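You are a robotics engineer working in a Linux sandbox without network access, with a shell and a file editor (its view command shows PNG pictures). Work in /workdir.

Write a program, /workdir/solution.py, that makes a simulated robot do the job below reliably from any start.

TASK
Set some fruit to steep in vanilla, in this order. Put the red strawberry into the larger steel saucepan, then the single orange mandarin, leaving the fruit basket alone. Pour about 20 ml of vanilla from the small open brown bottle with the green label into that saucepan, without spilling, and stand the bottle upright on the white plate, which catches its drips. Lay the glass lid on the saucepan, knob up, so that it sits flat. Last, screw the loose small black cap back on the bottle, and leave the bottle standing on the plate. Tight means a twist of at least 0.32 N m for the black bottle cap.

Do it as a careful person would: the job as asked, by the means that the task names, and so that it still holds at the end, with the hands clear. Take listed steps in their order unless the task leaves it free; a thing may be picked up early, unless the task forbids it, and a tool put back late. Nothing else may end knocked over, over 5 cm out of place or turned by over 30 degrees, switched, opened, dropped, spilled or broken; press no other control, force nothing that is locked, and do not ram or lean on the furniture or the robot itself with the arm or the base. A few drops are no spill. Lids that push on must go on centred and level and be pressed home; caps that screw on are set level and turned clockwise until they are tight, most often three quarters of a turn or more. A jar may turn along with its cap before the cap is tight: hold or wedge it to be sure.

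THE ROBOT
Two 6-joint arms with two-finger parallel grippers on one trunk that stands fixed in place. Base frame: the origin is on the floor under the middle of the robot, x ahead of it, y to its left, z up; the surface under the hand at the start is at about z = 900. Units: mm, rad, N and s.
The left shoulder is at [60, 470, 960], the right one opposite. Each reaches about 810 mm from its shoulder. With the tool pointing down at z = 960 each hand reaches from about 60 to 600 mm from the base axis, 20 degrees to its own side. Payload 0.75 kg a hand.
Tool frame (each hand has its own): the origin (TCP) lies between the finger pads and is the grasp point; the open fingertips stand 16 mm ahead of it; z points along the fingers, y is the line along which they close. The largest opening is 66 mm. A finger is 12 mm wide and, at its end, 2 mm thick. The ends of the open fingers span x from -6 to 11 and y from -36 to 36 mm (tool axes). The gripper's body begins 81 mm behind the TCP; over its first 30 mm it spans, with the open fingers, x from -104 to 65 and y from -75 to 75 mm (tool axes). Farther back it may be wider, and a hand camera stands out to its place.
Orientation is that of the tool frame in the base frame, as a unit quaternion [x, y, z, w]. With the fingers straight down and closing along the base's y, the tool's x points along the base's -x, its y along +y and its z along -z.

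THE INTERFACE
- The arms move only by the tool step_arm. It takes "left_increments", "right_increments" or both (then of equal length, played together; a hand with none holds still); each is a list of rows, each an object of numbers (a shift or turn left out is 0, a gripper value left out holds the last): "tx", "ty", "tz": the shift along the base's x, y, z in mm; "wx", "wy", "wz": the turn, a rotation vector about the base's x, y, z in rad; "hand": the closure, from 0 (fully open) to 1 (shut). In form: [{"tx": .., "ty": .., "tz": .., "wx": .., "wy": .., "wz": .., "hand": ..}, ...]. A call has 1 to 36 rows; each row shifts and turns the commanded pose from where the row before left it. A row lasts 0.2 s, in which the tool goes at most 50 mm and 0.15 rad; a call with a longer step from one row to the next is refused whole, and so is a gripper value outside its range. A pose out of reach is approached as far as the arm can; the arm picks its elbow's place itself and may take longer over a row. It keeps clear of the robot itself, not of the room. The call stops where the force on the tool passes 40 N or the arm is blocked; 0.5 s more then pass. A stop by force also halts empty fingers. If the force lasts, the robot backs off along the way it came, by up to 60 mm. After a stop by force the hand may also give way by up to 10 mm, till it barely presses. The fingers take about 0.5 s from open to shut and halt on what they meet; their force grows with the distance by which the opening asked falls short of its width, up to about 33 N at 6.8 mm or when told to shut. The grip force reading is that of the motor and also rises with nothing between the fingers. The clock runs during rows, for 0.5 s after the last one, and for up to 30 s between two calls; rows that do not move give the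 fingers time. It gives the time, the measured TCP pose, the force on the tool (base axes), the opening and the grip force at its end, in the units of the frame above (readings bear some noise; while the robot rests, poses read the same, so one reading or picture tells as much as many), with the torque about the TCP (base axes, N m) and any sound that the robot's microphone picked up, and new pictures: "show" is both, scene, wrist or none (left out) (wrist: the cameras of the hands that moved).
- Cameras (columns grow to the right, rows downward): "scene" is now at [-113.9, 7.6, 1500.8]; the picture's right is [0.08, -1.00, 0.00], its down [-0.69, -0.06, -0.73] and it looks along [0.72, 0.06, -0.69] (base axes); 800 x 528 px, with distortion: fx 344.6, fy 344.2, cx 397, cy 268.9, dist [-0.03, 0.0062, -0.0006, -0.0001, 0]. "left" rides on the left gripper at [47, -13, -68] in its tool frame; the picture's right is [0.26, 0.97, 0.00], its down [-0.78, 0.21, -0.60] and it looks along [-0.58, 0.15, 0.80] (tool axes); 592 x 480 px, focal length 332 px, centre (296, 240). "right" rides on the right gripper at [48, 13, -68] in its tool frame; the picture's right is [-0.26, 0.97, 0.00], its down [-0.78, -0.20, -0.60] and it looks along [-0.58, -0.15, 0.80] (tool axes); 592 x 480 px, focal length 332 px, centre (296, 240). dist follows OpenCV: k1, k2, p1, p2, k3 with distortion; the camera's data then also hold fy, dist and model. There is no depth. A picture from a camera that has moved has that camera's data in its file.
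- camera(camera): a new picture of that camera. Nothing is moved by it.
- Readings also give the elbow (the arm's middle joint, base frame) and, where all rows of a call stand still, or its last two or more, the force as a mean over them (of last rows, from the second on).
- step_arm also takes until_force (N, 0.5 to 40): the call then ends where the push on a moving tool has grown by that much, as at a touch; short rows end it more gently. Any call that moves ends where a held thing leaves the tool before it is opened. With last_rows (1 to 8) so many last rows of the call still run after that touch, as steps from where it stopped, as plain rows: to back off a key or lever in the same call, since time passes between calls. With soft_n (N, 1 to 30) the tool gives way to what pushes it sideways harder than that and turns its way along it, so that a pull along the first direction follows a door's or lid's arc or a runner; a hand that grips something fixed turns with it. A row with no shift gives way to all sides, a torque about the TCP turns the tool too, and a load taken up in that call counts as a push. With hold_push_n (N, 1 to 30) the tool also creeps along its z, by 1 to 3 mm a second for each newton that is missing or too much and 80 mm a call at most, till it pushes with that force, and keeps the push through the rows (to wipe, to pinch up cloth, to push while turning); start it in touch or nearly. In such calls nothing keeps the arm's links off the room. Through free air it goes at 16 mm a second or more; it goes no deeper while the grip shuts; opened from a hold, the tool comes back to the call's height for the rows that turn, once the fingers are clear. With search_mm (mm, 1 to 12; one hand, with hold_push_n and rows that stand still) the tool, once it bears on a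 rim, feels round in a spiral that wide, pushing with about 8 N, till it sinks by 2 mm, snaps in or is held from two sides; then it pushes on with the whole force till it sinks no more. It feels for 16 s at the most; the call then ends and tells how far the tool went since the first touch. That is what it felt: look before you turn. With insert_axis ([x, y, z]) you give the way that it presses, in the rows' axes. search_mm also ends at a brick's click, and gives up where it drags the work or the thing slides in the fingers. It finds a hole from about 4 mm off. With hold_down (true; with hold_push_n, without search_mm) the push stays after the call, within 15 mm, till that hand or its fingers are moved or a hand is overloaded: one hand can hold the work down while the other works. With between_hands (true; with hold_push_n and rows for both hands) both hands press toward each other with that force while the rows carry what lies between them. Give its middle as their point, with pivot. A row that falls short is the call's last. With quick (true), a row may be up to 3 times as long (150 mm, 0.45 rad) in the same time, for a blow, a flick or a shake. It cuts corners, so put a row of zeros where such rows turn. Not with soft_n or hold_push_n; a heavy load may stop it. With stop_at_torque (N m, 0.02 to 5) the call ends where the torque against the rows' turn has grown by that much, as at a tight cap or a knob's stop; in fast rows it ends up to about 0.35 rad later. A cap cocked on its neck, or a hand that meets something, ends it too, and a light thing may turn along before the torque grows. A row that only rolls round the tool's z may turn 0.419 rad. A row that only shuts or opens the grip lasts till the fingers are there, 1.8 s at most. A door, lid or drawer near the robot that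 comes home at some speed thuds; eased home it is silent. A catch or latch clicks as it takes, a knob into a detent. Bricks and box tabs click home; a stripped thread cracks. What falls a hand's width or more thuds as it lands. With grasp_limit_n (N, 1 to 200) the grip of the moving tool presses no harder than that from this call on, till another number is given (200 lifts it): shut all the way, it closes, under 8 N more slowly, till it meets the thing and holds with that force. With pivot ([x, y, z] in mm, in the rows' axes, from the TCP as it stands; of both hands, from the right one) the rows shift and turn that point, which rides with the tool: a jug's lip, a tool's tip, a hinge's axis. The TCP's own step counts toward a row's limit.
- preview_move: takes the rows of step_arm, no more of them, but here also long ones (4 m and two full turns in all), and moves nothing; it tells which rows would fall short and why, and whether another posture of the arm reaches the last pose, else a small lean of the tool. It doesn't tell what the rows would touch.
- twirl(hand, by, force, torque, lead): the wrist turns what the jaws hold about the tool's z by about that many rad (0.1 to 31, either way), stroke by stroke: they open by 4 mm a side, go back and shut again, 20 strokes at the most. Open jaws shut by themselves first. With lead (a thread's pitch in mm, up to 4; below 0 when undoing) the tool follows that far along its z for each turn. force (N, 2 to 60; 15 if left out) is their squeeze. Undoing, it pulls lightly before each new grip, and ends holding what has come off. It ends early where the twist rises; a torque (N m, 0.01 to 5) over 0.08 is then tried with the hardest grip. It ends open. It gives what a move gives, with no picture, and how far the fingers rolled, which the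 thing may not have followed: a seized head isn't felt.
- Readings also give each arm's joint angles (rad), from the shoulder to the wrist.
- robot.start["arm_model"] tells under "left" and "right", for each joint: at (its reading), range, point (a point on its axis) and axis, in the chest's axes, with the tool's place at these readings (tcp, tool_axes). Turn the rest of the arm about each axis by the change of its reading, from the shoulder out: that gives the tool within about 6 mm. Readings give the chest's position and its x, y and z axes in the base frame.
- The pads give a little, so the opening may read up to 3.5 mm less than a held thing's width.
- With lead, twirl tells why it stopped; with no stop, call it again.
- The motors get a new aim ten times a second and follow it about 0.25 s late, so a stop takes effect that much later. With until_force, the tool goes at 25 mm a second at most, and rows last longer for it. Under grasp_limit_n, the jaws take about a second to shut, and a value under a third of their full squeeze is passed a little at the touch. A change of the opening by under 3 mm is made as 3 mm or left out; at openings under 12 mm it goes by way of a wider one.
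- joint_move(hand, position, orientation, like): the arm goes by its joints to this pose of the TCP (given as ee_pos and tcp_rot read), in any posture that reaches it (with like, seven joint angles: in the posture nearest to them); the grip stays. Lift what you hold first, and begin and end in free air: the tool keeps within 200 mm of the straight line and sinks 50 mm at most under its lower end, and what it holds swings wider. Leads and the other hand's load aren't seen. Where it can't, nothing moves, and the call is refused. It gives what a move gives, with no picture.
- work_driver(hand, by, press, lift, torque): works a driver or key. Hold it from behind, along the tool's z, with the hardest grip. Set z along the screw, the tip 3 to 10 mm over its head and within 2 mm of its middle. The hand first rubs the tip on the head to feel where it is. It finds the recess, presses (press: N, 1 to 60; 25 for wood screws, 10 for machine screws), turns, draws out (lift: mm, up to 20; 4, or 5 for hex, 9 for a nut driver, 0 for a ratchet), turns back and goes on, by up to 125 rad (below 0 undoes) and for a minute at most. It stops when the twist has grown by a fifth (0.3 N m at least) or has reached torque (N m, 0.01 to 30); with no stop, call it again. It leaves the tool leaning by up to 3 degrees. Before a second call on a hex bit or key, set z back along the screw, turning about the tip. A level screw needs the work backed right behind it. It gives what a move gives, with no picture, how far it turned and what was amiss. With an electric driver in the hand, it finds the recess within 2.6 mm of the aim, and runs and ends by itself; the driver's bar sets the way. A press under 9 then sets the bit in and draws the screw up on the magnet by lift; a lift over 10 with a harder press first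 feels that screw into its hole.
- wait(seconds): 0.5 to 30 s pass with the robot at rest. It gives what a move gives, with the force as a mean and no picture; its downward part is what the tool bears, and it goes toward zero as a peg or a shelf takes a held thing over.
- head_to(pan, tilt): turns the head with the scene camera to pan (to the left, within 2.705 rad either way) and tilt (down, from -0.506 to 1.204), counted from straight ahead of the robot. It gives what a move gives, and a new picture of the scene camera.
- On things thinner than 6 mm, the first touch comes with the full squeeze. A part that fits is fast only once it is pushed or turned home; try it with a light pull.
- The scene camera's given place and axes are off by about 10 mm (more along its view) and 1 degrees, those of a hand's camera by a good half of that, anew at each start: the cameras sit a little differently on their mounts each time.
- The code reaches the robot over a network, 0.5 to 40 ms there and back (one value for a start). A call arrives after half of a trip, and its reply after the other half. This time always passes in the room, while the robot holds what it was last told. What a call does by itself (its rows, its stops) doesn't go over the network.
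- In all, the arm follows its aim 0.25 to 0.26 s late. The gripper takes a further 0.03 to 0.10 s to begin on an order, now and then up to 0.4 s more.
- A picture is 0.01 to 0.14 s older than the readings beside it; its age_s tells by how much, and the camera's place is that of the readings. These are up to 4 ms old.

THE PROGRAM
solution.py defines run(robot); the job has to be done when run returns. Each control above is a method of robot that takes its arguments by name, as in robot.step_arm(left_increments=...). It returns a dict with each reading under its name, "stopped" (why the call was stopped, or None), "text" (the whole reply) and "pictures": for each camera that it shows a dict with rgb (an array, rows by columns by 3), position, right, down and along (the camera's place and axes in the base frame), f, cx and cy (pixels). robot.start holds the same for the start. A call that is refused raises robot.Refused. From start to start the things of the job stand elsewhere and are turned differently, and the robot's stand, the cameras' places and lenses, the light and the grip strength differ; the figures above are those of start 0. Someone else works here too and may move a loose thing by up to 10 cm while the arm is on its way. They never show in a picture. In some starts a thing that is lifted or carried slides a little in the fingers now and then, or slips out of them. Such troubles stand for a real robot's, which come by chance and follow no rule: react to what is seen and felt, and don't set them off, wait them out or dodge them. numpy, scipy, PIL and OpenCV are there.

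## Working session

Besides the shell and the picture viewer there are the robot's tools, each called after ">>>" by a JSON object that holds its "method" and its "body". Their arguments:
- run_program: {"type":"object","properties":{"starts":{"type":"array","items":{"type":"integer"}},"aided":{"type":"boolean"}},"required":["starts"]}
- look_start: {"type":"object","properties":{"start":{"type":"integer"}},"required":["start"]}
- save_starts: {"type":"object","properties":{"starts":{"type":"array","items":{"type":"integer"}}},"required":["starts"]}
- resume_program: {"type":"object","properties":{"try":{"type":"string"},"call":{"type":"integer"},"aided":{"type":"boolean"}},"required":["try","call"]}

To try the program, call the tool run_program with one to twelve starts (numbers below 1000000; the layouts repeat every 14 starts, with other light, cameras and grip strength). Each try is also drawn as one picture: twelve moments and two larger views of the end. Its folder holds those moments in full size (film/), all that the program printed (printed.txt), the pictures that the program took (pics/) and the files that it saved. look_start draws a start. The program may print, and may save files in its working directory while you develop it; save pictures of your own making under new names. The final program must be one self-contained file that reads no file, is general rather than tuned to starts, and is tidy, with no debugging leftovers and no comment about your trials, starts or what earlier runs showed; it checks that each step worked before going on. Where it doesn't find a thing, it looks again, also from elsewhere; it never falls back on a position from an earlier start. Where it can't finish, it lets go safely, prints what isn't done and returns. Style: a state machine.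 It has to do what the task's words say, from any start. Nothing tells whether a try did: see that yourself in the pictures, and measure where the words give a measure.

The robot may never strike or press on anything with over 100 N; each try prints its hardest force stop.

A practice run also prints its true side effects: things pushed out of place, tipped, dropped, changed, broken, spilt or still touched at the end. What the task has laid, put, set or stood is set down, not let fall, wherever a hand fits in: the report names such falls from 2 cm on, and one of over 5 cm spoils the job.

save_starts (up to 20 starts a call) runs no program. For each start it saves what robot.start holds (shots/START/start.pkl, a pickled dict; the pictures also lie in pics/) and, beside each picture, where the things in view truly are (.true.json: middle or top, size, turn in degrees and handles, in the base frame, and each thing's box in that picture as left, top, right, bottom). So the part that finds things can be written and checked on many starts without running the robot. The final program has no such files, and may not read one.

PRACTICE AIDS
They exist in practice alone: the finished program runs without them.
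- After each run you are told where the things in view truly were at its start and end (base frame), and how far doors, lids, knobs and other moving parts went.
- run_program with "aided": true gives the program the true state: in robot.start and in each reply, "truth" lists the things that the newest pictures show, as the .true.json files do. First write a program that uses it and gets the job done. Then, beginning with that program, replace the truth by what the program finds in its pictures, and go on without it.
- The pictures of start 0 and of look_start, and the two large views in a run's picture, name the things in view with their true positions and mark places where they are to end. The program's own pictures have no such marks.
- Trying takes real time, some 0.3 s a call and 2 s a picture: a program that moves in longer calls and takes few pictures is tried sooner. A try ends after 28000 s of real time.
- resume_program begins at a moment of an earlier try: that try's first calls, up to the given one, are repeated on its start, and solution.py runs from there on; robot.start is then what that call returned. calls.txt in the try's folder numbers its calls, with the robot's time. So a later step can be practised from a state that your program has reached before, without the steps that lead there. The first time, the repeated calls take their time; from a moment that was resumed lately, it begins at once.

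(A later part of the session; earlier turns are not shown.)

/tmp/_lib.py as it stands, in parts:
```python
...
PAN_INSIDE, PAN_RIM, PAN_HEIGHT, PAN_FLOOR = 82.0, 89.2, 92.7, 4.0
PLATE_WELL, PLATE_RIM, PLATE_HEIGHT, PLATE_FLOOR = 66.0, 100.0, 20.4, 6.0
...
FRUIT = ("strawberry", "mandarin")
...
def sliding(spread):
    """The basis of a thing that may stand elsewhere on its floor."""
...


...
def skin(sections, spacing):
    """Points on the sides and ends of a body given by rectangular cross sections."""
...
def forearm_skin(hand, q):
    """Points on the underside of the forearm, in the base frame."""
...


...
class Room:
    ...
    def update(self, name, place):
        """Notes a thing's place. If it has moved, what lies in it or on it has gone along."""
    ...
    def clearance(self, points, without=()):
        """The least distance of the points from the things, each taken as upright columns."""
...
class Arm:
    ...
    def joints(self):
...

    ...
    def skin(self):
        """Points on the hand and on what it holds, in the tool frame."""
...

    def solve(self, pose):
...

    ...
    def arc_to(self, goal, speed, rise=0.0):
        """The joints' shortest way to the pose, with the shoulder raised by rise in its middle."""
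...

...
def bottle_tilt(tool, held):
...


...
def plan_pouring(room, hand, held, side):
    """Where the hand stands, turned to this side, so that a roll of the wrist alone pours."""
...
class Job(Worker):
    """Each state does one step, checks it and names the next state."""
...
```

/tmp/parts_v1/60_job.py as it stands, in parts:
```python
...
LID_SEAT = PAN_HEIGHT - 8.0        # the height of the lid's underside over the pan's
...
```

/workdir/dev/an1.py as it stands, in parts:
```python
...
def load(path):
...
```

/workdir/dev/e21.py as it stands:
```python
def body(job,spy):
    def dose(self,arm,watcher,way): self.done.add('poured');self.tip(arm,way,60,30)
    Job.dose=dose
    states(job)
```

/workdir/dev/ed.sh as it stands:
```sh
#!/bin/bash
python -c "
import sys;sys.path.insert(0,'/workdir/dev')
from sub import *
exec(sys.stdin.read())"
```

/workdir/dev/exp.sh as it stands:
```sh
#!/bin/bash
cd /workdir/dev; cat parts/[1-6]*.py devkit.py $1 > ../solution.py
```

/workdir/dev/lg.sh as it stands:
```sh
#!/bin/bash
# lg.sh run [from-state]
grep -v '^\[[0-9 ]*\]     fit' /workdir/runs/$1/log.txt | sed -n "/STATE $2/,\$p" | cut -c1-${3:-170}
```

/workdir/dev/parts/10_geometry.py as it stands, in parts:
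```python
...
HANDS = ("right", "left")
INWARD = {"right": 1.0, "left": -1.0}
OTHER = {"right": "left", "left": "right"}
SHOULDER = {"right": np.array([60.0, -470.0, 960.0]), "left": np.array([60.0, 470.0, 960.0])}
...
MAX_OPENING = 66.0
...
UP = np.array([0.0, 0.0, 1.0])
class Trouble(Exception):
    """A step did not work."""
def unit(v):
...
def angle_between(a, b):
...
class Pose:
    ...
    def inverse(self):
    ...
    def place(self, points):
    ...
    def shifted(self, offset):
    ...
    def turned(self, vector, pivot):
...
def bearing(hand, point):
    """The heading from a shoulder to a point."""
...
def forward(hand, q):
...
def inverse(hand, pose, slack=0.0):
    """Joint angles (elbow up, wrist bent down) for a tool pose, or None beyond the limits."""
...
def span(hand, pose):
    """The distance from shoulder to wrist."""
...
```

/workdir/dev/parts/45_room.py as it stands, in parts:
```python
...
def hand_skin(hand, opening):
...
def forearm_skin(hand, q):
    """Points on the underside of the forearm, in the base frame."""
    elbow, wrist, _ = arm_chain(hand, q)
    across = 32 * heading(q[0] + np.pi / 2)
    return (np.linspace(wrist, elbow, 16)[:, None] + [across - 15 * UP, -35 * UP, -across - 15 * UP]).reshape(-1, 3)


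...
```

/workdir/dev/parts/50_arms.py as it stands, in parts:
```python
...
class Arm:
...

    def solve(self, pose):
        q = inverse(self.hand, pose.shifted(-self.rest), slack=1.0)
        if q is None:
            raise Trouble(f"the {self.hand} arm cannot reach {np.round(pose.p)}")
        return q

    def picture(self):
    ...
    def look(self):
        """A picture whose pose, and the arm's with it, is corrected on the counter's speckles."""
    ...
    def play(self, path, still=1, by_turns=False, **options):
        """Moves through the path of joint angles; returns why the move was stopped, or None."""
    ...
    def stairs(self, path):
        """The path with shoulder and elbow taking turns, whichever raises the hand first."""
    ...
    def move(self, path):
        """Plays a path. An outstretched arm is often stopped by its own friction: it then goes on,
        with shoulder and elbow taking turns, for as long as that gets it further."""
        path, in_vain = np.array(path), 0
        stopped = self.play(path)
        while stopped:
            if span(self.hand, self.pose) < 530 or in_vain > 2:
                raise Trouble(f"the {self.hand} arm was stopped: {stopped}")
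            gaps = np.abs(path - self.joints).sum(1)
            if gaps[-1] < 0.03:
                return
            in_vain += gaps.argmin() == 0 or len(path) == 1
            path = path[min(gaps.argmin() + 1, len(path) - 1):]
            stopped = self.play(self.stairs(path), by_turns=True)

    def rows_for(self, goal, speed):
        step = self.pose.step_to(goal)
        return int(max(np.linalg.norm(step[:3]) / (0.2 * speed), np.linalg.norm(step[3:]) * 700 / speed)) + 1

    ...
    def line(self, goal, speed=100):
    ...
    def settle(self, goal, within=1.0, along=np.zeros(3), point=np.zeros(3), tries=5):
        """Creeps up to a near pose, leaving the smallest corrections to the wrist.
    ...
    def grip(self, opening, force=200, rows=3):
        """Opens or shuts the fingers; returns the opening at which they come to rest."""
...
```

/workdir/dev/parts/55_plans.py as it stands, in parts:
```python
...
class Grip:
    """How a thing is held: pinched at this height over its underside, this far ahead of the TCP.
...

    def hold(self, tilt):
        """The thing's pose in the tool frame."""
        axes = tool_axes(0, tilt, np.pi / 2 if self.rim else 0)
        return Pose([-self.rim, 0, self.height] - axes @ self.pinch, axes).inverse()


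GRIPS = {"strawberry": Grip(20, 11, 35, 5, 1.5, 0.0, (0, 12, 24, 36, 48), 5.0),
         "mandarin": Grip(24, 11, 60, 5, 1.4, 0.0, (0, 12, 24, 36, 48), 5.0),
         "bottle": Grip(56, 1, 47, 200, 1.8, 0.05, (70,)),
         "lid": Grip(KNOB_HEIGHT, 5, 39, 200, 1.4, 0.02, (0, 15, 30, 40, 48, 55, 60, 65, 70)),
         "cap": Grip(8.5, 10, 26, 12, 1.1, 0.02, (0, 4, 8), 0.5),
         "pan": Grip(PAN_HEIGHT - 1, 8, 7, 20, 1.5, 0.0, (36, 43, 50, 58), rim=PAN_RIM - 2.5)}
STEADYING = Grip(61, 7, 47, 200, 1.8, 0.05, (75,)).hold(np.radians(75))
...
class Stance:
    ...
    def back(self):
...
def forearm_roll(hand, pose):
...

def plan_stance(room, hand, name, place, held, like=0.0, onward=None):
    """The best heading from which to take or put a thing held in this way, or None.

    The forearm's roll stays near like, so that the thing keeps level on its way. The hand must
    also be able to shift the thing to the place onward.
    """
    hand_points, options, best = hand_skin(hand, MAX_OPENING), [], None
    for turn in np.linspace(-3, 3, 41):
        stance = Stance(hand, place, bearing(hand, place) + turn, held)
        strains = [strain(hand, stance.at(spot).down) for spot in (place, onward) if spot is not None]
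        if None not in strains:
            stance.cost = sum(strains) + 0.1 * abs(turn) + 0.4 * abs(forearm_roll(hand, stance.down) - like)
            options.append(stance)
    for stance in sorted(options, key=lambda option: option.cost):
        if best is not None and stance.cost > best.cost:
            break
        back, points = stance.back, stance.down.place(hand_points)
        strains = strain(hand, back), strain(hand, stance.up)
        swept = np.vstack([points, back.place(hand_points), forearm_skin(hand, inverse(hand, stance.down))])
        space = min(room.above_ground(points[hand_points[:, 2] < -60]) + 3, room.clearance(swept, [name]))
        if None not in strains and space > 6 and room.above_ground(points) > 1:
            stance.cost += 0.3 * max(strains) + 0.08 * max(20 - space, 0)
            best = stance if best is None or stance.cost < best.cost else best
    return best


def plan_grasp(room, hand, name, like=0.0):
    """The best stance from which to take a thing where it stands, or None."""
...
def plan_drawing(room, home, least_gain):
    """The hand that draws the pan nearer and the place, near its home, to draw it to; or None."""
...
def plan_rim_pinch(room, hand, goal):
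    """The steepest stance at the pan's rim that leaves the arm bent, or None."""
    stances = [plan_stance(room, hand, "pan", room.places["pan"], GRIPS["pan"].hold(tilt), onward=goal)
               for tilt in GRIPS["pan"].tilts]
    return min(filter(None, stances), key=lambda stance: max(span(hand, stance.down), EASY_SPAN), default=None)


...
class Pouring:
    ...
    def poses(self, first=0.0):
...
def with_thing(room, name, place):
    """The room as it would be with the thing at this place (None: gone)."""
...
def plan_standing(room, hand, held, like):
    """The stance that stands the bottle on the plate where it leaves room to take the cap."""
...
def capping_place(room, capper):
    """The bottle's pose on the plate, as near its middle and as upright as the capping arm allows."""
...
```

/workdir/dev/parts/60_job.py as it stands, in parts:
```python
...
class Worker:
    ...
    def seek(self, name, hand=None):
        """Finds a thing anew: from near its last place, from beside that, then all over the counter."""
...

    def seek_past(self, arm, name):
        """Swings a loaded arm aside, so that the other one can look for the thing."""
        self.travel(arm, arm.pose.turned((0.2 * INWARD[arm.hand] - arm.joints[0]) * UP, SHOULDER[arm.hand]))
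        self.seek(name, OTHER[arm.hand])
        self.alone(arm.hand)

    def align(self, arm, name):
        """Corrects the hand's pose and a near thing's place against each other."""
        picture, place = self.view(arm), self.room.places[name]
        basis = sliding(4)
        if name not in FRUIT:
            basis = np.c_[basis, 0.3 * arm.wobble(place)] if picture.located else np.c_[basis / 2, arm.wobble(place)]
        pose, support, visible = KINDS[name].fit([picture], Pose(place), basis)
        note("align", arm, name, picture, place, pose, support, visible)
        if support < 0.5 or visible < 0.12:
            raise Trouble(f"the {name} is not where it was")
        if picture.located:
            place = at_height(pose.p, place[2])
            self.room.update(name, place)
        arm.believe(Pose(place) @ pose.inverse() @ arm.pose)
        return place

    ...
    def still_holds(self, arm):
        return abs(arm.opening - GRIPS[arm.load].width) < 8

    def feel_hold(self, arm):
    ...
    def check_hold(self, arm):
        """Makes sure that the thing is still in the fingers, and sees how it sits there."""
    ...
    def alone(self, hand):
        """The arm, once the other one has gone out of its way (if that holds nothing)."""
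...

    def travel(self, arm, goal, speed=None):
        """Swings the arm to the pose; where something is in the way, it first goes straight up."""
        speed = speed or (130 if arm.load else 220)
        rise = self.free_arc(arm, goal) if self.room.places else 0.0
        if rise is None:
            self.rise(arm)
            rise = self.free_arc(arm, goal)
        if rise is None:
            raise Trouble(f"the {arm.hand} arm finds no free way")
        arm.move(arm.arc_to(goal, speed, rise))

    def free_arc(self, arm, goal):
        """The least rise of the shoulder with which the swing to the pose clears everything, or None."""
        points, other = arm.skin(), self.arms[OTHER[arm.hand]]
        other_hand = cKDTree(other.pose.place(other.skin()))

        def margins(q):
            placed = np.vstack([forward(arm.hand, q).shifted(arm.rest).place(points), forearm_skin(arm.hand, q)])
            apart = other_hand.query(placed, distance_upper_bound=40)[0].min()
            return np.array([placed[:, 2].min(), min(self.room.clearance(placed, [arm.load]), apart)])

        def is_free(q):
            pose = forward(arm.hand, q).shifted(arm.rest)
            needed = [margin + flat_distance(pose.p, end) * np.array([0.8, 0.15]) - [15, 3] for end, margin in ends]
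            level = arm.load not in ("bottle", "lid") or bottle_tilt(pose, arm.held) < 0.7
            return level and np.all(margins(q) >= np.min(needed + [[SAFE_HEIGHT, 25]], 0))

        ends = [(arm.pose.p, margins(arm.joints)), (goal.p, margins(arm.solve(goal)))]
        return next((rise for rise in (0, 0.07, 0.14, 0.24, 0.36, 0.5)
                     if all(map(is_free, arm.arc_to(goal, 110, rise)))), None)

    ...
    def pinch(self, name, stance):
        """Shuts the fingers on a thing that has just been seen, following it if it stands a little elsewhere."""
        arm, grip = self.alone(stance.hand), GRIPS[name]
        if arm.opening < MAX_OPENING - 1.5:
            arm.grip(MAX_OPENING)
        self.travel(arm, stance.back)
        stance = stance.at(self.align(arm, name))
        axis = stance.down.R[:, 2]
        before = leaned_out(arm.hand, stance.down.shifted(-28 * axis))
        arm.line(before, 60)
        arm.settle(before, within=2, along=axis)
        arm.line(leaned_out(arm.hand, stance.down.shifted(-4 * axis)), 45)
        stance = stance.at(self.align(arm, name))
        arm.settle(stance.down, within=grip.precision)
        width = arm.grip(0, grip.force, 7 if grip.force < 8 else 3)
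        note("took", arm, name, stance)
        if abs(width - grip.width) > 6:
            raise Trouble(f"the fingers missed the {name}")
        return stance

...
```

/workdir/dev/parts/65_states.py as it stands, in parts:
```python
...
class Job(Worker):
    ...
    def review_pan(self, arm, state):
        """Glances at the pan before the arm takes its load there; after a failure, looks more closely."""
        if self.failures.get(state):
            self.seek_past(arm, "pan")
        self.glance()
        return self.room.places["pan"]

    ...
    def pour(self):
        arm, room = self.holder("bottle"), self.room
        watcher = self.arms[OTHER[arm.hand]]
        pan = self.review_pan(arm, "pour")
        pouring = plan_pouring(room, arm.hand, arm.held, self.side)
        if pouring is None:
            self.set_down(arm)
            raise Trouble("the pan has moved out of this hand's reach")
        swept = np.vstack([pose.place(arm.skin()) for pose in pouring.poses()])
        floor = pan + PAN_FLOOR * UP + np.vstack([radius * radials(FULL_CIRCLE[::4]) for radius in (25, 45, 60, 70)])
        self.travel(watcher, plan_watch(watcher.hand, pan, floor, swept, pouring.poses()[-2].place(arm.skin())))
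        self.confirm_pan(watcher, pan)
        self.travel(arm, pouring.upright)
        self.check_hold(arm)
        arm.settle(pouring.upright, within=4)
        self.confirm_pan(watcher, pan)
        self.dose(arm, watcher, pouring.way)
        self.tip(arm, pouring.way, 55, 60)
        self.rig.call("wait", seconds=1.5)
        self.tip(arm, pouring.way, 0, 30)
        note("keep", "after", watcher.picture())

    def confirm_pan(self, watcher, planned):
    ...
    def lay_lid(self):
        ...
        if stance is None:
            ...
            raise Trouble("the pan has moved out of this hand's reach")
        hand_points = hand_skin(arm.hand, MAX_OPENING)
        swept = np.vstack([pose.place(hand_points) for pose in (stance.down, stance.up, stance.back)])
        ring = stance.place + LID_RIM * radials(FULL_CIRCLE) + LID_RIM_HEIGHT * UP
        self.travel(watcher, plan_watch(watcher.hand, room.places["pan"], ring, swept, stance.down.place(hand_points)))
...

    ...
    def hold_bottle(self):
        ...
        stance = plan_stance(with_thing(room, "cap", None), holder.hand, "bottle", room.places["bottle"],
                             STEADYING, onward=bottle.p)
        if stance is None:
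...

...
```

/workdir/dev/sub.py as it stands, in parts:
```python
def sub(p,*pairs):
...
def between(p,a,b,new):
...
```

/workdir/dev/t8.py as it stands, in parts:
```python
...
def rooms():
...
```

```bash
cd /workdir/dev; ./lg.sh 031_start15 take_fruit 170 | head -50;  ./lg.sh 031_start15 take_bottle 250 | grep -v settled | head -36; ./lg.sh 031_start16 take_bottle 250 | grep -v settled | head -30
```

```text
[43 62] STATE take_fruit
[46 84]   sight strawberry [ 341.8 -165.1  900. ] truth ([339.0, -162.0, 922.0], 0) [2196]
[50 92]   align strawberry True [10.1 -8.4  0. ] [0. 0. 0.] 0.71 1.00 ([339.0, -162.0, 922.0], 0)
[51 94]   settled left [ 2.   0.5 -1.7] [-0.1 -0.1  0.6] 0
[53 95]   align strawberry True [0.3 3.6 0. ] [0. 0. 0.] 0.59 1.00 ([339.0, -162.0, 922.0], 0)
[57 99]   settled left [-0.4  0.   1.2] [-0.3 -0.3 -0.4] 4
[58 104] TRUTH moved strawberry [339.0, -162.0, 922.0] [342.0, -158.0, 922.0] 0 tcp [array([ 356.3, -426.7, 1161.4]), array([ 348.8, -166.9,  929.9])]
[58 104]   took strawberry left w28.8 tilt 48 [-1.  -0.3 -0.6] [-0.4 -0.4 -0.3]
[58 104] TROUBLE take_fruit the fingers missed the strawberry
[58 104] STATE recover
[61 109] STATE take_fruit
[64 117]   sight strawberry [ 343.8 -162.   900. ] truth ([342.0, -158.0, 922.0], 0) [2143]
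[69 128]   align strawberry True [ 8. -6.  0.] [0. 0. 0.] 0.69 1.00 ([342.0, -158.0, 922.0], 0)
[70 129]   settled left [-1.7  0.2  0.9] [-0.1 -0.1  0.2] 0
[72 131]   align strawberry True [1.5 1.  0. ] [0. 0. 0.] 0.53 1.00 ([342.0, -158.0, 922.0], 0)
[73 132]   settled left [-0.4 -1.   0.8] [ 0.4  0.1 -0.2] 1
[74 136]   took strawberry left w30.4 tilt 48 [-1.9 -1.1  1.5] [ 0.6  0.4 -0.2]
[76 138] STATE lower_fruit
[79 144]   align pan False [ 1.6  1.5 -1.2] [ 0.3 -0.2 -0. ] 1.00 0.38 ([714.0, 128.0, 949.0], 0, -7.0)
[81 146]   settled left [-0.4 -0.5 -1.1] [-0.1  0.1  0.1] 2
[83 150]   settled left [-0.4  1.3  0. ] [0.2 0.4 0.1] 1
[83 150]   descended fall 11 [-0.4  1.3  0. ] [0.2 0.4 0.1]
[84 152] TRUTH moved strawberry [668.0, 115.0, 938.0] [683.0, 162.0, 921.0] 99 tcp [array([ 354.6, -425.2, 1162.2]), array([676.4, 109.3, 945.4])]
[87 160]   sight strawberry [682.4 157.8 904. ] truth ([683.0, 162.0, 921.0], 99) [1144]
[87 160] STATE take_fruit
[89 166]   sight mandarin [579.6 297.4 900. ] truth ([580.0, 300.0, 923.0], 0) [1417]
[93 170]   align mandarin True [0.5 0.5 0. ] [0. 0. 0.] 1.15 1.00 ([580.0, 300.0, 923.0], 0)
[94 172]   settled left [ 0.9 -0.9 -0.7] [-0.3 -0.2 -0.1] 0
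[96 174]   align mandarin True [-0.4 -0.   0. ] [0. 0. 0.] 1.15 0.92 ([580.0, 300.0, 923.0], 0)
[98 176]   settled left [ 0.3 -0.8  0.3] [-0.1  0.3  0. ] 2
[99 178]   took mandarin left w58.8 tilt 12 [ 0.7 -1.6  1.9] [-0.1  0.2  0.1]
[101 180] STATE lower_fruit
[104 183]   align pan False [-1.6 -1.2  0.7] [-0.7  0.4  0.3] 1.00 0.28 ([714.0, 128.0, 949.0], 0, -7.0)
[106 185]   settled left [-0.   1.2  1.3] [-0.4 -0.3  0. ] 2
[108 190]   settled left [ 1.5 -0.2 -1.2] [ 0.3  0.5 -0. ] 1
[108 190]   descended fall 13 [ 1.5 -0.2 -1.2] [ 0.3  0.5 -0. ]
[109 192] TRUTH moved mandarin [663.0, 121.0, 942.0] [672.0, 113.0, 928.0] 0 tcp [array([ 352.8, -425.4, 1164.3]), array([658.9, 119.9, 951.6])]
[112 200]   sight mandarin [681.4  99.2 904. ] truth ([672.0, 113.0, 928.0], 0) [1495]
[112 200] STATE take_bottle
[115 209]   sight bottle [ 410.3 -123.6  900. ] truth ([408.0, -121.0, 962.0], 0) [2353]
[116 209]   pour options [(np.float64(4.1), 'left', -1, np.float64(-1.2)), (np.float64(3.1), 'left', 1, np.float64(1.2))]
[119 218]   align bottle True [ 2.6 -0.8  0.1] [ 0.1 -0.1 -0.1] 0.90 1.00 ([408.0, -121.0, 962.0], 0)
[120 220]   settled left [0.6 1.1 0.5] [-0.  -0.1 -0.1] 0
[122 221]   align bottle True [-1.6  0.2  0.4] [-0.  -0.1 -0. ] 0.86 0.88 ([408.0, -121.0, 962.0], 0)
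[123 222]   settled left [-0.5 -0.3 -0.3] [0.2 0.1 0.3] 1
[124 224]   took bottle left w46.8 tilt 70 [-0.6  0.  -0.9] [0.2 0.1 0.4]
[126 225]   hold bottle w46.8 [-1.3  0.5  0.7] [-0.1 -0.5  0.4] 0.77 0.78 True ([408.0, -122.0, 973.0], 1)
[126 225] STATE pour
[129 231]   sight pan [632.8 136.8 900. ] truth ([714.0, 128.0, 949.0], 0, -7.0) [2142]
[130 235] TROUBLE pour the left arm finds no free way
[112 200] STATE take_bottle
[115 209]   sight bottle [ 410.3 -123.6  900. ] truth ([408.0, -121.0, 962.0], 0) [2353]
[116 209]   pour options [(np.float64(4.1), 'left', -1, np.float64(-1.2)), (np.float64(3.1), 'left', 1, np.float64(1.2))]
[119 218]   align bottle True [ 2.6 -0.8  0.1] [ 0.1 -0.1 -0.1] 0.90 1.00 ([408.0, -121.0, 962.0], 0)
[122 221]   align bottle True [-1.6  0.2  0.4] [-0.  -0.1 -0. ] 0.86 0.88 ([408.0, -121.0, 962.0], 0)
[124 224]   took bottle left w46.8 tilt 70 [-0.6  0.  -0.9] [0.2 0.1 0.4]
[126 225]   hold bottle w46.8 [-1.3  0.5  0.7] [-0.1 -0.5  0.4] 0.77 0.78 True ([408.0, -122.0, 973.0], 1)
[126 225] STATE pour
[129 231]   sight pan [632.8 136.8 900. ] truth ([714.0, 128.0, 949.0], 0, -7.0) [2142]
[130 235] TROUBLE pour the left arm finds no free way
[130 235] STATE recover
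[133 238] STATE pour
[133 238] TROUBLE pour the left arm finds no free way
[133 238] STATE recover
[135 240] STATE pour
[135 240] TROUBLE pour the left arm finds no free way
[135 240] STATE recover
[137 242] STATE pour
[137 242] TROUBLE pour the left arm finds no free way
[137 242] STATE recover
[139 245] STATE pour
[139 245] TROUBLE pour the left arm finds no free way
[139 245] STATE recover
[141 247] STATE pour
[141 247] TROUBLE pour the left arm finds no free way
[144 256]   hold bottle w46.8 [ 0.1  0.1 -0.2] [-0.1  0.3  0.3] 0.73 0.77 False ([373.0, 77.0, 996.0], 1)
[148 260]   lowered bottle [0.2 0.  1.1] [ 0.   0.2 -0.2]
[89 154] STATE take_bottle
[92 164]   sight bottle [485.5 -84.5 900. ] truth ([485.0, -83.0, 962.0], 0) [2397]
[93 164]   pour options [(np.float64(3.5), 'left', -1, np.float64(-1.0)), (np.float64(3.5), 'left', 1, np.float64(1.0))]
[96 174]   align bottle True [ 0.1 -0.2 -0.2] [-0.1  0.1  0.1] 0.95 0.80 ([485.0, -83.0, 962.0], 0)
[99 176]   align bottle False [-1.   0.2 -0.9] [ 0.1 -0.  -0.1] 0.98 0.76 ([485.0, -83.0, 962.0], 0)
[101 179]   took bottle left w46.9 tilt 70 [0.9 0.3 0.2] [-0.1  0.1  0.3]
[103 181]   hold bottle w46.9 [ 0.3  0.4 -0.1] [-0.  -0.   0.1] 0.82 0.65 True ([486.0, -83.0, 974.0], 1)
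[103 181] STATE pour
[106 187]   sight pan [609.2 228.7 900. ] truth ([693.0, 230.0, 949.0], 0, 0.0) [2018]
[107 189] TROUBLE pour the left arm finds no free way
[107 189] STATE recover
[110 192] STATE pour
[111 193] TROUBLE pour the left arm finds no free way
[111 193] STATE recover
[114 196] STATE pour
[115 197] TROUBLE pour the left arm finds no free way
[115 197] STATE recover
[118 200] STATE pour
[119 201] TROUBLE pour the left arm finds no free way
[119 201] STATE recover
[122 204] STATE pour
[123 205] TROUBLE pour the left arm finds no free way
[123 205] STATE recover
[126 208] STATE pour
[127 208] TROUBLE pour the left arm finds no free way
[128 210] STOP stopped in row 8 (right hand): the force on the tool passed its limit at 40 N (the readings are spans [595, 552]
[131 222]   hold bottle w46.9 [ 0.1  0.1 -0. ] [-0.   0.   0.1] 0.86 0.65 False ([396.0, 195.0, 1008.0], 1)
[133 225]   lowered bottle [0.6 0.3 0.7] [ 0.2 -0.1 -0.1]
```

```bash
cd /workdir/dev; cat > offl.py <<'E'
from lib import *
def thaw(x):
    if isinstance(x,tuple) and len(x)==3 and isinstance(x[0],str) and x[0]=='@':
        c=globals()[x[1]];o=c.__new__(c);o.__dict__.update(thaw(x[2]));return o
    return {k:thaw(v) for k,v in x.items()} if isinstance(x,dict) else x
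def job_at(run,n):
    d=thaw(pickle.load(open('/workdir/runs/%s/state_%d.pkl'%(run,n),'rb')))
    class R: start=d['readings']
    job=Job(R);job.__dict__.update(d['job'])
    for h,a in job.arms.items(): a.__dict__.update(d['arms'][h])
    return job
def tl(p): return round(np.degrees(angle_between(p.R[:,2],-UP)))
E
cat > t28.py <<'E'
from offl import *
for run,n in (('031_start15',133),('031_start16',110)):
    job=job_at(run,n);arm=job.arms['left'];other=job.arms['right']
    P=plan_pouring(job.room,'left',arm.held,job.side)
    print(arm.joints,arm.solve(P.upright),other.pose.p,P.upright.p,arm.pose.p)
    for goal in (P.upright,arm.pose.turned((0.2 * INWARD[arm.hand] - arm.joints[0]) * UP, SHOULDER[arm.hand])):
      oh=cKDTree(other.pose.place(other.skin()))
      for rise in (0,0.24):
        o=[]
        for q in arm.arc_to(goal,110,rise)[::3]:
            pose=forward('left',q).shifted(arm.rest);pl=np.vstack([pose.place(arm.skin()),forearm_skin('left',q)])
            o.append((round(pl[:,2].min()),round(job.room.clearance(pl,['bottle'])),round(oh.query(pl)[0].min()),round(np.degrees(bottle_tilt(pose,arm.held)))))
        print(rise,o)
E
python t28.py; python v.py 3 0.7 031_start15:50,53,69
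```

```text
[-1.19  0.66  0.92  0.99  0.69 -1.1 ] [-0.58  0.49  1.27  1.21  0.56 -1.37] [ 562.19  -32.96 1158.27] [ 656.56  196.48 1070.68] [ 412.01 -126.24 1091.39]
0 [(1032, 212, 15, 1), (1031, 191, 12, 1), (1027, 116, 3, 1), (1022, 31, 16, 1), (1017, 24, 52, 1), (1013, 20, 101, 1), (1011, 19, 123, 1)]
0.24 [(1065, 228, 12, 2), (1107, 226, 3, 6), (1148, 213, 2, 10), (1173, 194, 3, 13), (1167, 175, 51, 13), (1131, 139, 85, 11), (1086, 93, 106, 7), (1043, 50, 121, 3)]
0 [(1032, 213, 14, 1), (1032, 200, 7, 1), (1032, 154, 12, 1), (1032, 84, 4, 1), (1032, 40, 2, 1), (1032, 39, 79, 1), (1032, 47, 179, 1), (1032, 116, 247, 1), (1032, 170, 290, 1), (1032, 201, 316, 1)]
0.24 [(1059, 225, 11, 2), (1090, 222, 5, 5), (1119, 205, 1, 7), (1148, 189, 1, 10), (1171, 289, 21, 12), (1175, 286, 79, 13), (1174, 279, 147, 13), (1166, 181, 209, 11), (1139, 189, 261, 9), (1109, 201, 295, 6), (1080, 211, 313, 4), (1032, 214, 327, 1)]
[-1.07  0.77  1.05  1.2   0.6  -1.39] [-0.46  0.29  1.5   1.    0.58 -1.2 ] [ 489.9    67.03 1174.83] [ 626.07  290.51 1070.87] [486.63 -83.89 980.78]
0 [(922, 124, 1, 4), (931, 121, 14, 4), (950, 76, 12, 5), (974, 1, 12, 6), (994, 1, 76, 7), (1004, 12, 121, 8), (1009, 16, 138, 8)]
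0.24 [(956, 142, 2, 2), (1008, 178, 2, 3), (1063, 153, 1, 7), (1109, 129, 2, 9), (1123, 130, 23, 8), (1105, 113, 63, 6), (1073, 81, 100, 4), (1037, 45, 126, 6)]
0 [(920, 124, 3, 4), (920, 119, 7, 4), (920, 100, 40, 4), (920, 28, 30, 4), (920, -17, 72, 4), (920, -40, 134, 4), (920, -33, 200, 4), (920, 6, 238, 4), (920, 27, 260, 4)]
0.24 [(950, 139, 4, 2), (985, 173, 2, 2), (1018, 162, 1, 5), (1051, 119, 3, 8), (1075, 88, 4, 10), (1081, 89, 44, 10), (1068, 76, 109, 9), (1040, 70, 172, 7), (1007, 44, 217, 4), (974, 47, 245, 2), (920, 35, 268, 4)]
```

View /tmp/a.png

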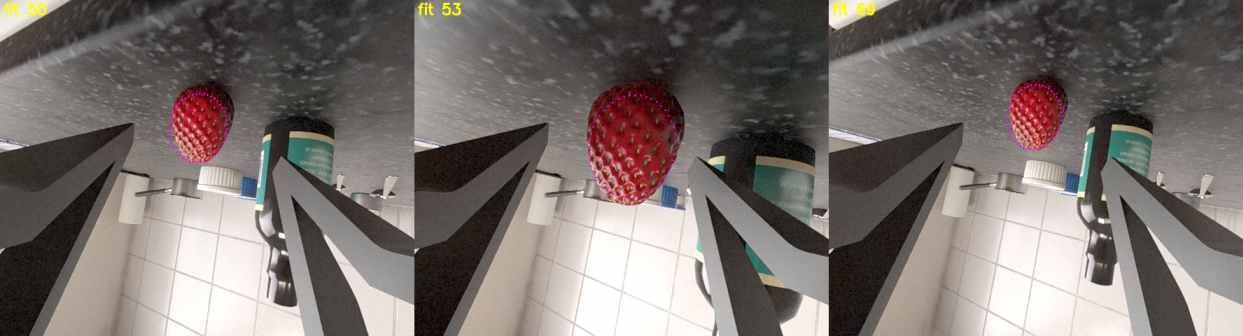

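```bash
cd /workdir/dev; ./ed.sh <<'E'
between('50_arms.py','        path, in_vain = np.array(path), 0','    def rows_for','''        path, in_vain, least_gap = np.array(path), 0, np.inf
        stopped = self.play(path)
        while stopped:
            gaps = np.abs(path - self.joints).sum(1)
            ahead = np.abs(np.diff(path[gaps.argmin():], axis=0)).sum() + gaps.min()
            in_vain = in_vain + 1 if ahead > least_gap - 0.01 else 0
            if "force" not in stopped or span(self.hand, self.pose) < 530 or in_vain > 2:
                raise Trouble(f"the {self.hand} arm was stopped: {stopped}")
            if gaps[-1] < 0.03:
                return
            path, least_gap = path[min(gaps.argmin() + 1, len(path) - 1):], min(ahead, least_gap)
            stopped = self.play(self.stairs(path), by_turns=True)

''')
sub('50_arms.py',('''    def solve(self, pose):''','''    def bulk(self, q=None):
        """Points on the forearm, the hand and its load at these joint angles, in the base frame."""
        q = self.joints if q is None else q
        return np.vstack([forward(self.hand, q).shifted(self.rest).place(self.skin()), forearm_skin(self.hand, q)])

    def solve(self, pose):'''))
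sub('45_room.py',('"""Points on the underside of the forearm, in the base frame."""','"""Points on the forearm, in the base frame."""'),
('''    return (np.linspace(wrist, elbow, 16)[:, None] + [across - 15 * UP, -35 * UP, -across - 15 * UP]).reshape(-1, 3)''',
'''    sides = [across - 15 * UP, -35 * UP, -across - 15 * UP, 35 * UP]
    return (np.linspace(wrist, elbow, 16)[:, None] + sides).reshape(-1, 3)'''))
between('60_job.py','        points, other = arm.skin(), self.arms[OTHER[arm.hand]]','        def is_free','''        other = cKDTree(self.arms[OTHER[arm.hand]].bulk())

        def margins(q):
            points = arm.bulk(q)
            apart = other.query(points, distance_upper_bound=40)[0].min()
            return np.array([points[:, 2].min(), min(self.room.clearance(points, [arm.load]), apart)])

''')
sub('60_job.py',('''        basis = sliding(4)
        if name not in FRUIT:
            basis = np.c_[''','''        basis = sliding(4)
        if name in FRUIT:
            # Seen from the side, an uneven shape tells little about its distance.
            toward = unit(place - picture.pose.p) * [1, 1, 0]
            basis[:3] -= 0.95 * np.outer(toward, toward @ basis[:3])
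        else:
            basis = np.c_['''),
('''        return abs(arm.opening - GRIPS[arm.load].width) < 8
''','''        return GRIPS[arm.load].fits(arm.opening)
'''),
('if abs(width - grip.width) > 6:','if not grip.fits(width):'))
sub('55_plans.py',('''    def hold(self, tilt):''','''    def fits(self, opening):
        return abs(opening - self.width) < max(0.27 * self.width, 4) and opening < MAX_OPENING - 1

    def hold(self, tilt):'''),
('Grip(20, 11, 35, 5, 1.5, 0.0, (0, 12, 24, 36, 48), 5.0)','Grip(18.5, 11.5, 35, 5, 1.5, 0.0, (0, 12, 24, 36), 5.0)'),
('Grip(PAN_HEIGHT - 1, 8, 7,','Grip(PAN_HEIGHT - 1, 8, 5,'),
('like=0.0, onward=None','like=0.0, onward=()'),
('also be able to shift the thing to the place onward','also be able to shift the thing to the places onward'),
('for spot in (place, onward) if spot is not None]','for spot in (place, *onward)]'),
('''        swept = np.vstack([points, back.place(hand_points), forearm_skin(hand, inverse(hand, stance.down))])
''','''        swept = np.vstack([points, back.place(hand_points), forearm_skin(hand, inverse(hand, stance.down))]
                          + [points + spot - place for spot in onward])
'''),
('onward=goal','onward=[goal]'))
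sub('65_states.py',('STEADYING, onward=bottle.p)','STEADYING, onward=[bottle.p, room.places["plate"] + PLATE_FLOOR * UP])'),
('''        swept = np.vstack([pose.place(arm.skin()) for pose in pouring.poses()])
''','''        self.alone(arm.hand)
        self.travel(arm, pouring.upright.shifted(15 * UP))
        swept = np.vstack([arm.bulk()] + [pose.place(arm.skin()) for pose in pouring.poses()])
'''),
('''        self.confirm_pan(watcher, pan)
        self.travel(arm, pouring.upright)
        self.check_hold(arm)
        arm.settle(pouring.upright, within=4)
        self.confirm_pan(watcher, pan)
''','''        self.confirm_pan(watcher, pan)
        arm.line(pouring.upright, 40)
        self.check_hold(arm)
        arm.settle(pouring.upright, within=4)
'''),
('''        hand_points = hand_skin(arm.hand, MAX_OPENING)
        swept = np.vstack([pose.place(hand_points) for pose in (stance.down, stance.up, stance.back)])
''','''        if (bearing(arm.hand, arm.pose.p) - bearing(arm.hand, seat)) * INWARD[arm.hand] > -0.12:
            self.step_aside(arm)
        hand_points = hand_skin(arm.hand, MAX_OPENING)
        swept = np.vstack([pose.place(hand_points) for pose in (stance.down, stance.up, stance.back)]
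                          + [forearm_skin(arm.hand, arm.solve(stance.up))])
'''),
('''            self.seek_past(arm, "pan")
''','''            self.step_aside(arm)
            self.seek("pan", OTHER[arm.hand])
            self.alone(arm.hand)
'''))
between('60_job.py','    def seek_past','    def align(','')
sub('60_job.py',('''    def travel(self''','''    def step_aside(self, arm):
        """Swings a loaded arm to its own side, so that the other one can look."""
        self.alone(arm.hand)
        self.rise(arm)
        self.travel(arm, arm.pose.turned((0.25 * INWARD[arm.hand] - arm.joints[0]) * UP, SHOULDER[arm.hand]))

    def travel(self'''))
E
cat > t29.py <<'E'
from lib import *
from t8 import rooms,tl
for k,r in rooms():
    for n in r.places: r.places[n][0]+=3
    d=plan_drawing(r,r.places['pan'],10)
    if d: r.places['pan']=d[1]
    for n in FRUIT: r.places[n]=r.places['pan']+[-25,20,4]
    o=[]
    held=GRIPS['bottle'].hold(np.radians(70));opts=[]
    for hand in HANDS:
        for side in (-1,1):
            p=plan_pouring(r,hand,held,side)
            if p:
                g=plan_grasp(r,hand,'bottle',forearm_roll(hand,p.upright));opts.append((p.cost+(g.cost if g else 10),hand,side,p,g))
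    c,hand,side,p,g=min(opts,key=lambda o:o[0]);o.append('pour %s %d %.1f'%(hand,side,c))
    s=plan_standing(r,hand,held,forearm_roll(hand,p.upright));r.places['bottle']=s.place;o.append('stand %.1f %s'%(s.cost,(s.place-r.places['plate'])[:2].round()))
    r.places['lid']=r.places['pan']+LID_SEAT*UP
    for capper in HANDS:
        g=plan_grasp(r,capper,'cap');b,lean=capping_place(r,capper)
        if g and b:
            s=plan_stance(with_thing(r,'cap',None),OTHER[capper],'bottle',r.places['bottle'],STEADYING,onward=[b.p,r.places['plate']+6*UP])
            o.append('cap %s %.1f lean %.2f hold %s'%(capper,g.cost,lean,s and '%.1f turn %.2f'%(s.cost,s.yaw-bearing(s.hand,s.place))))
    print(k,' | '.join(o))
E
python t29.py
```

```text
0 pour right 1 3.4 | stand 1.1 [-28.  28.] | cap right 0.7 lean 0.06 hold 0.7 turn 0.90
1 pour left 1 3.1 | stand 0.5 [ 28. -28.] | cap left 0.2 lean 0.00 hold 0.7 turn 0.90
2 pour left 1 3.1 | stand 0.2 [28. 28.] | cap left 0.1 lean 0.00 hold 3.0 turn -0.30
3 pour right 1 3.4 | stand 1.1 [-28.  28.] | cap right 0.7 lean 0.06 hold 0.7 turn 0.90
4 pour right 1 3.4 | stand 1.1 [-28.  28.] | cap right 0.7 lean 0.06 hold 0.7 turn 0.90
5 pour right 1 3.4 | stand 2.5 [-15. -36.] | cap right 2.4 lean 0.03 hold 0.7 turn 1.05
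6 pour right 1 3.9 | stand 0.7 [-15. -36.] | cap left 0.6 lean 0.00 hold 0.7 turn 1.05
7 pour right 1 3.4 | stand 0.6 [28. 28.] | cap right 0.4 lean 0.00 hold 0.7 turn 0.90
8 pour right 1 3.1 | stand 0.4 [-15. -36.] | cap right 0.5 lean 0.00 hold 0.7 turn -0.45
9 pour right 1 3.1 | stand 1.0 [-28.  28.] | cap right 0.5 lean 0.00 hold 0.7 turn -0.75
10 pour right 1 3.4 | stand 1.1 [-28.  28.] | cap right 0.7 lean 0.06 hold 0.7 turn 0.90
11 pour left 1 3.5 | stand 0.8 [ 28. -28.] | cap right 1.4 lean 0.06 hold 0.8 turn 0.60 | cap left 0.5 lean 0.03 hold 0.7 turn 1.20
12 pour right 1 3.4 | stand 0.9 [-28. -28.] | cap left 0.7 lean 0.06 hold 0.7 turn -1.05
13 pour left 1 3.1 | stand 0.5 [ 36. -15.] | cap left 0.4 lean 0.00 hold 0.7 turn -0.75
```

```bash
cd /workdir/dev; ./exp.sh e21.py
```

```text
(no output)
```

>>> {"method": "run_program", "body": {"starts": [15,16,18,19], "aided": true}}

```text
start 15: the program ran to its end; ended at 463 s after 311 calls; force stops 1, the hardest at 40 N; side effects: none; picture: runs/032_start15/film.png
truly, at the start (base frame, mm): strawberry middle [339.0, -162.0, 922.0], turned 32.0 degrees; saucepan middle [714.0, 128.0, 949.0], turned -7.0 degrees; mandarin middle [580.0, 300.0, 923.0], turned -90.0 degrees; vanilla extract bottle middle [408.0, -121.0, 962.0], turned 107.0 degrees; side plate middle [373.0, 76.0, 910.0], turned 176.0 degrees; saucepan lid middle [399.0, 334.0, 929.0], turned 1.0 degrees; black bottle cap middle [321.0, 80.0, 914.0], turned 176.0 degrees
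truly, at the end (base frame, mm): strawberry middle [684.0, 105.0, 922.0], turned 99.0 degrees; saucepan middle [718.0, 127.0, 949.0], turned -6.0 degrees; mandarin middle [644.0, 130.0, 935.0], turned -128.0 degrees; vanilla extract bottle middle [372.0, 78.0, 968.0], turned 140.0 degrees; side plate middle [373.0, 75.0, 910.0], turned 176.0 degrees; saucepan lid middle [635.0, 134.0, 1016.0], turned 69.0 degrees; silicone spatula middle [430.0, 600.0, 906.0], turned -90.0 degrees; black bottle cap middle [372.0, 78.0, 1025.0], turned 31.0 degrees; ramekin middle [650.0, -310.0, 923.0], turned -90.0 degrees; top baking drawer middle [495.0, 465.0, 756.0], slid to 0.0 (shut 0.0, open 380.0); measuring cup middle [704.0, 353.0, 928.0], turned -125.0 degrees
truly, parts that move: top baking drawer slides from 0 (shut) to 380 (open) mm: 0 at the start, 0 to 0 on the way, 0 at the end; dial turns from 0 (shut) to 355 (open) degrees: 0 at the start, 0 to 0 on the way, 0 at the end; hob power key slides from 0 (shut) to 2 (open) mm: -0 at the start, -0 to -0 on the way, -0 at the end; second baking drawer slides from 0 (shut) to 380 (open) mm: 0 at the start, 0 to 0 on the way, 0 at the end; back right ring key slides from 0 (shut) to 2 (open) mm: -0 at the start, -0 to -0 on the way, -0 at the end
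Done, with about 0 ml poured.
sim 463 s, real 572 s

start 16: the program ran to its end; ended at 406 s after 254 calls; force stops 0; side effects: none; picture: runs/032_start16/film.png
truly, at the start (base frame, mm): strawberry middle [374.0, 39.0, 922.0], turned -143.0 degrees; saucepan middle [693.0, 230.0, 949.0], turned 0.0 degrees; mandarin middle [556.0, 432.0, 923.0], turned -91.0 degrees; vanilla extract bottle middle [485.0, -83.0, 962.0], turned 14.0 degrees; side plate middle [395.0, 190.0, 910.0], turned -90.0 degrees; saucepan lid middle [420.0, 400.0, 929.0], turned -90.0 degrees; black bottle cap middle [395.0, 138.0, 914.0], turned -90.0 degrees; tea towel middle [520.0, -728.0, 903.0], its own corners [[345.0, -626.0, 901.0], [348.0, -631.0, 903.0], [354.0, -629.0, 904.0], [359.0, -629.0, 906.0]], 26% lying open
truly, at the end (base frame, mm): saucepan middle [693.0, 230.0, 949.0], turned 0.0 degrees; mandarin middle [628.0, 224.0, 928.0], turned -110.0 degrees; vanilla extract bottle middle [396.0, 191.0, 968.0], turned 75.0 degrees; side plate middle [395.0, 190.0, 910.0], turned -90.0 degrees; saucepan lid middle [610.0, 230.0, 1015.0], turned -102.0 degrees; black bottle cap middle [396.0, 191.0, 1025.0], turned -44.0 degrees; silicone spatula middle [430.0, 700.0, 906.0], turned -90.0 degrees; tea towel middle [520.0, -728.0, 903.0], its own corners [[345.0, -626.0, 901.0], [348.0, -631.0, 903.0], [354.0, -629.0, 904.0], [359.0, -629.0, 906.0]], 26% lying open; ramekin middle [650.0, -210.0, 923.0], turned -90.0 degrees; measuring cup middle [704.0, 453.0, 928.0], turned -125.0 degrees; top baking drawer middle [495.0, 565.0, 756.0], slid to 0.0 (shut 0.0, open 380.0)
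truly, parts that move: top baking drawer slides from 0 (shut) to 380 (open) mm: 0 at the start, 0 to 0 on the way, 0 at the end; dial turns from 0 (shut) to 355 (open) degrees: 0 at the start, 0 to 0 on the way, 0 at the end; back right ring key slides from 0 (shut) to 2 (open) mm: -0 at the start, -0 to -0 on the way, -0 at the end; second baking drawer slides from 0 (shut) to 380 (open) mm: 0 at the start, 0 to 0 on the way, 0 at the end; hob power key slides from 0 (shut) to 2 (open) mm: -0 at the start, -0 to -0 on the way, -0 at the end
Done, with about 0 ml poured.
sim 406 s, real 497 s

start 18: the program ran to its end; ended at 540 s after 382 calls; force stops 2, the hardest at 40 N; side effects: none; picture: runs/032_start18/film.png
truly, at the start (base frame, mm): strawberry middle [427.0, -158.0, 922.0], turned -178.0 degrees; saucepan middle [693.0, 30.0, 949.0], turned 0.0 degrees; mandarin middle [580.0, 200.0, 923.0], turned -90.0 degrees; vanilla extract bottle middle [509.0, -198.0, 962.0], turned -155.0 degrees; side plate middle [395.0, -10.0, 910.0], turned -90.0 degrees; saucepan lid middle [441.0, 251.0, 929.0], turned 87.0 degrees; silicone spatula middle [430.0, 500.0, 906.0], turned -90.0 degrees; black bottle cap middle [395.0, -62.0, 914.0], turned -90.0 degrees
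truly, at the end (base frame, mm): strawberry middle [601.0, 72.0, 927.0], turned -154.0 degrees; saucepan middle [659.0, 46.0, 949.0], turned -4.0 degrees; mandarin middle [604.0, 26.0, 935.0], turned -91.0 degrees; vanilla extract bottle middle [395.0, -10.0, 968.0], turned -120.0 degrees; side plate middle [395.0, -10.0, 910.0], turned -90.0 degrees; saucepan lid middle [576.0, 52.0, 1015.0], turned -8.0 degrees; silicone spatula middle [430.0, 500.0, 906.0], turned -90.0 degrees; ramekin middle [650.0, -410.0, 923.0], turned -90.0 degrees; hob power key middle [644.0, 505.0, 903.0], slid to -0.0 (shut 0.0, open 2.0); hob plus key middle [644.0, 542.0, 903.0], slid to -0.0 (shut 0.0, open 2.0); hob minus key middle [644.0, 570.0, 903.0], slid to -0.0 (shut 0.0, open 2.0); back right ring key middle [644.0, 607.0, 903.0], slid to -0.0 (shut 0.0, open 2.0); top baking drawer middle [495.0, 365.0, 756.0], slid to 0.0 (shut 0.0, open 380.0); front right ring key middle [644.0, 633.0, 903.0], slid to -0.0 (shut 0.0, open 2.0); black bottle cap middle [395.0, -10.0, 1025.0], turned -159.0 degrees; whisk middle [730.0, -290.0, 927.0], turned 3.0 degrees
truly, parts that move: hob power key slides from 0 (shut) to 2 (open) mm: -0 at the start, -0 to -0 on the way, -0 at the end; hob plus key slides from 0 (shut) to 2 (open) mm: -0 at the start, -0 to -0 on the way, -0 at the end; hob minus key slides from 0 (shut) to 2 (open) mm: -0 at the start, -0 to -0 on the way, -0 at the end; back right ring key slides from 0 (shut) to 2 (open) mm: -0 at the start, -0 to -0 on the way, -0 at the end; top baking drawer slides from 0 (shut) to 380 (open) mm: 0 at the start, 0 to 0 on the way, 0 at the end; front right ring key slides from 0 (shut) to 2 (open) mm: -0 at the start, -0 to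 -0 on the way, -0 at the end; dial turns from 0 (shut) to 355 (open) degrees: 0 at the start, 0 to 0 on the way, 0 at the end; second baking drawer slides from 0 (shut) to 380 (open) mm: 0 at the start, 0 to 0 on the way, 0 at the end
Done, with about 0 ml poured.
sim 540 s, real 689 s

start 19: the program ran to its end; ended at 450 s after 299 calls; force stops 1, the hardest at 40 N; side effects: saucepan was pushed out of place; picture: runs/032_start19/film.png
truly, at the start (base frame, mm): strawberry middle [297.0, -224.0, 922.0], turned -14.0 degrees; saucepan middle [693.0, 30.0, 949.0], turned 0.0 degrees; mandarin middle [563.0, 228.0, 923.0], turned -78.0 degrees; vanilla extract bottle middle [460.0, -255.0, 962.0], turned -167.0 degrees; side plate middle [373.0, -12.0, 910.0], turned 4.0 degrees; saucepan lid middle [383.0, 231.0, 929.0], turned 80.0 degrees; silicone spatula middle [430.0, 500.0, 906.0], turned -90.0 degrees; black bottle cap middle [425.0, -8.0, 914.0], turned 4.0 degrees
truly, at the end (base frame, mm): strawberry middle [601.0, 32.0, 927.0], turned 89.0 degrees; saucepan middle [642.0, 60.0, 949.0], turned -12.0 degrees; mandarin middle [577.0, 68.0, 935.0], turned -125.0 degrees; vanilla extract bottle middle [339.0, -55.0, 968.0], turned -145.0 degrees; side plate middle [369.0, -19.0, 910.0], turned 1.0 degrees; saucepan lid middle [560.0, 77.0, 1015.0], turned 61.0 degrees; silicone spatula middle [430.0, 500.0, 906.0], turned -90.0 degrees; ramekin middle [650.0, -410.0, 923.0], turned -90.0 degrees; top baking drawer middle [495.0, 365.0, 756.0], slid to 0.0 (shut 0.0, open 380.0); whisk middle [730.0, -290.0, 927.0], turned 3.0 degrees
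truly, parts that move: hob power key slides from 0 (shut) to 2 (open) mm: -0 at the start, -0 to -0 on the way, -0 at the end; hob plus key slides from 0 (shut) to 2 (open) mm: -0 at the start, -0 to -0 on the way, -0 at the end; hob minus key slides from 0 (shut) to 2 (open) mm: -0 at the start, -0 to -0 on the way, -0 at the end; top baking drawer slides from 0 (shut) to 380 (open) mm: 0 at the start, 0 to 0 on the way, 0 at the end; dial turns from 0 (shut) to 355 (open) degrees: 0 at the start, 0 to 0 on the way, 0 at the end; second baking drawer slides from 0 (shut) to 380 (open) mm: 0 at the start, 0 to 0 on the way, 0 at the end
seat_cap: the right arm cannot reach [ 349.  -48. 1061.]
seat_cap: the right arm cannot reach [ 349.  -48. 1061.]
seat_cap: the right arm cannot reach [ 349.  -48. 1061.]
seat_cap: the right arm cannot reach [ 351.  -46. 1059.]
seat_cap: the right arm cannot reach [ 351.  -47. 1059.]
seat_cap: the right arm cannot reach [ 350.  -47. 1058.]
Not done: screw the cap on; leave the bottle on the plate.
sim 450 s, real 556 s
```

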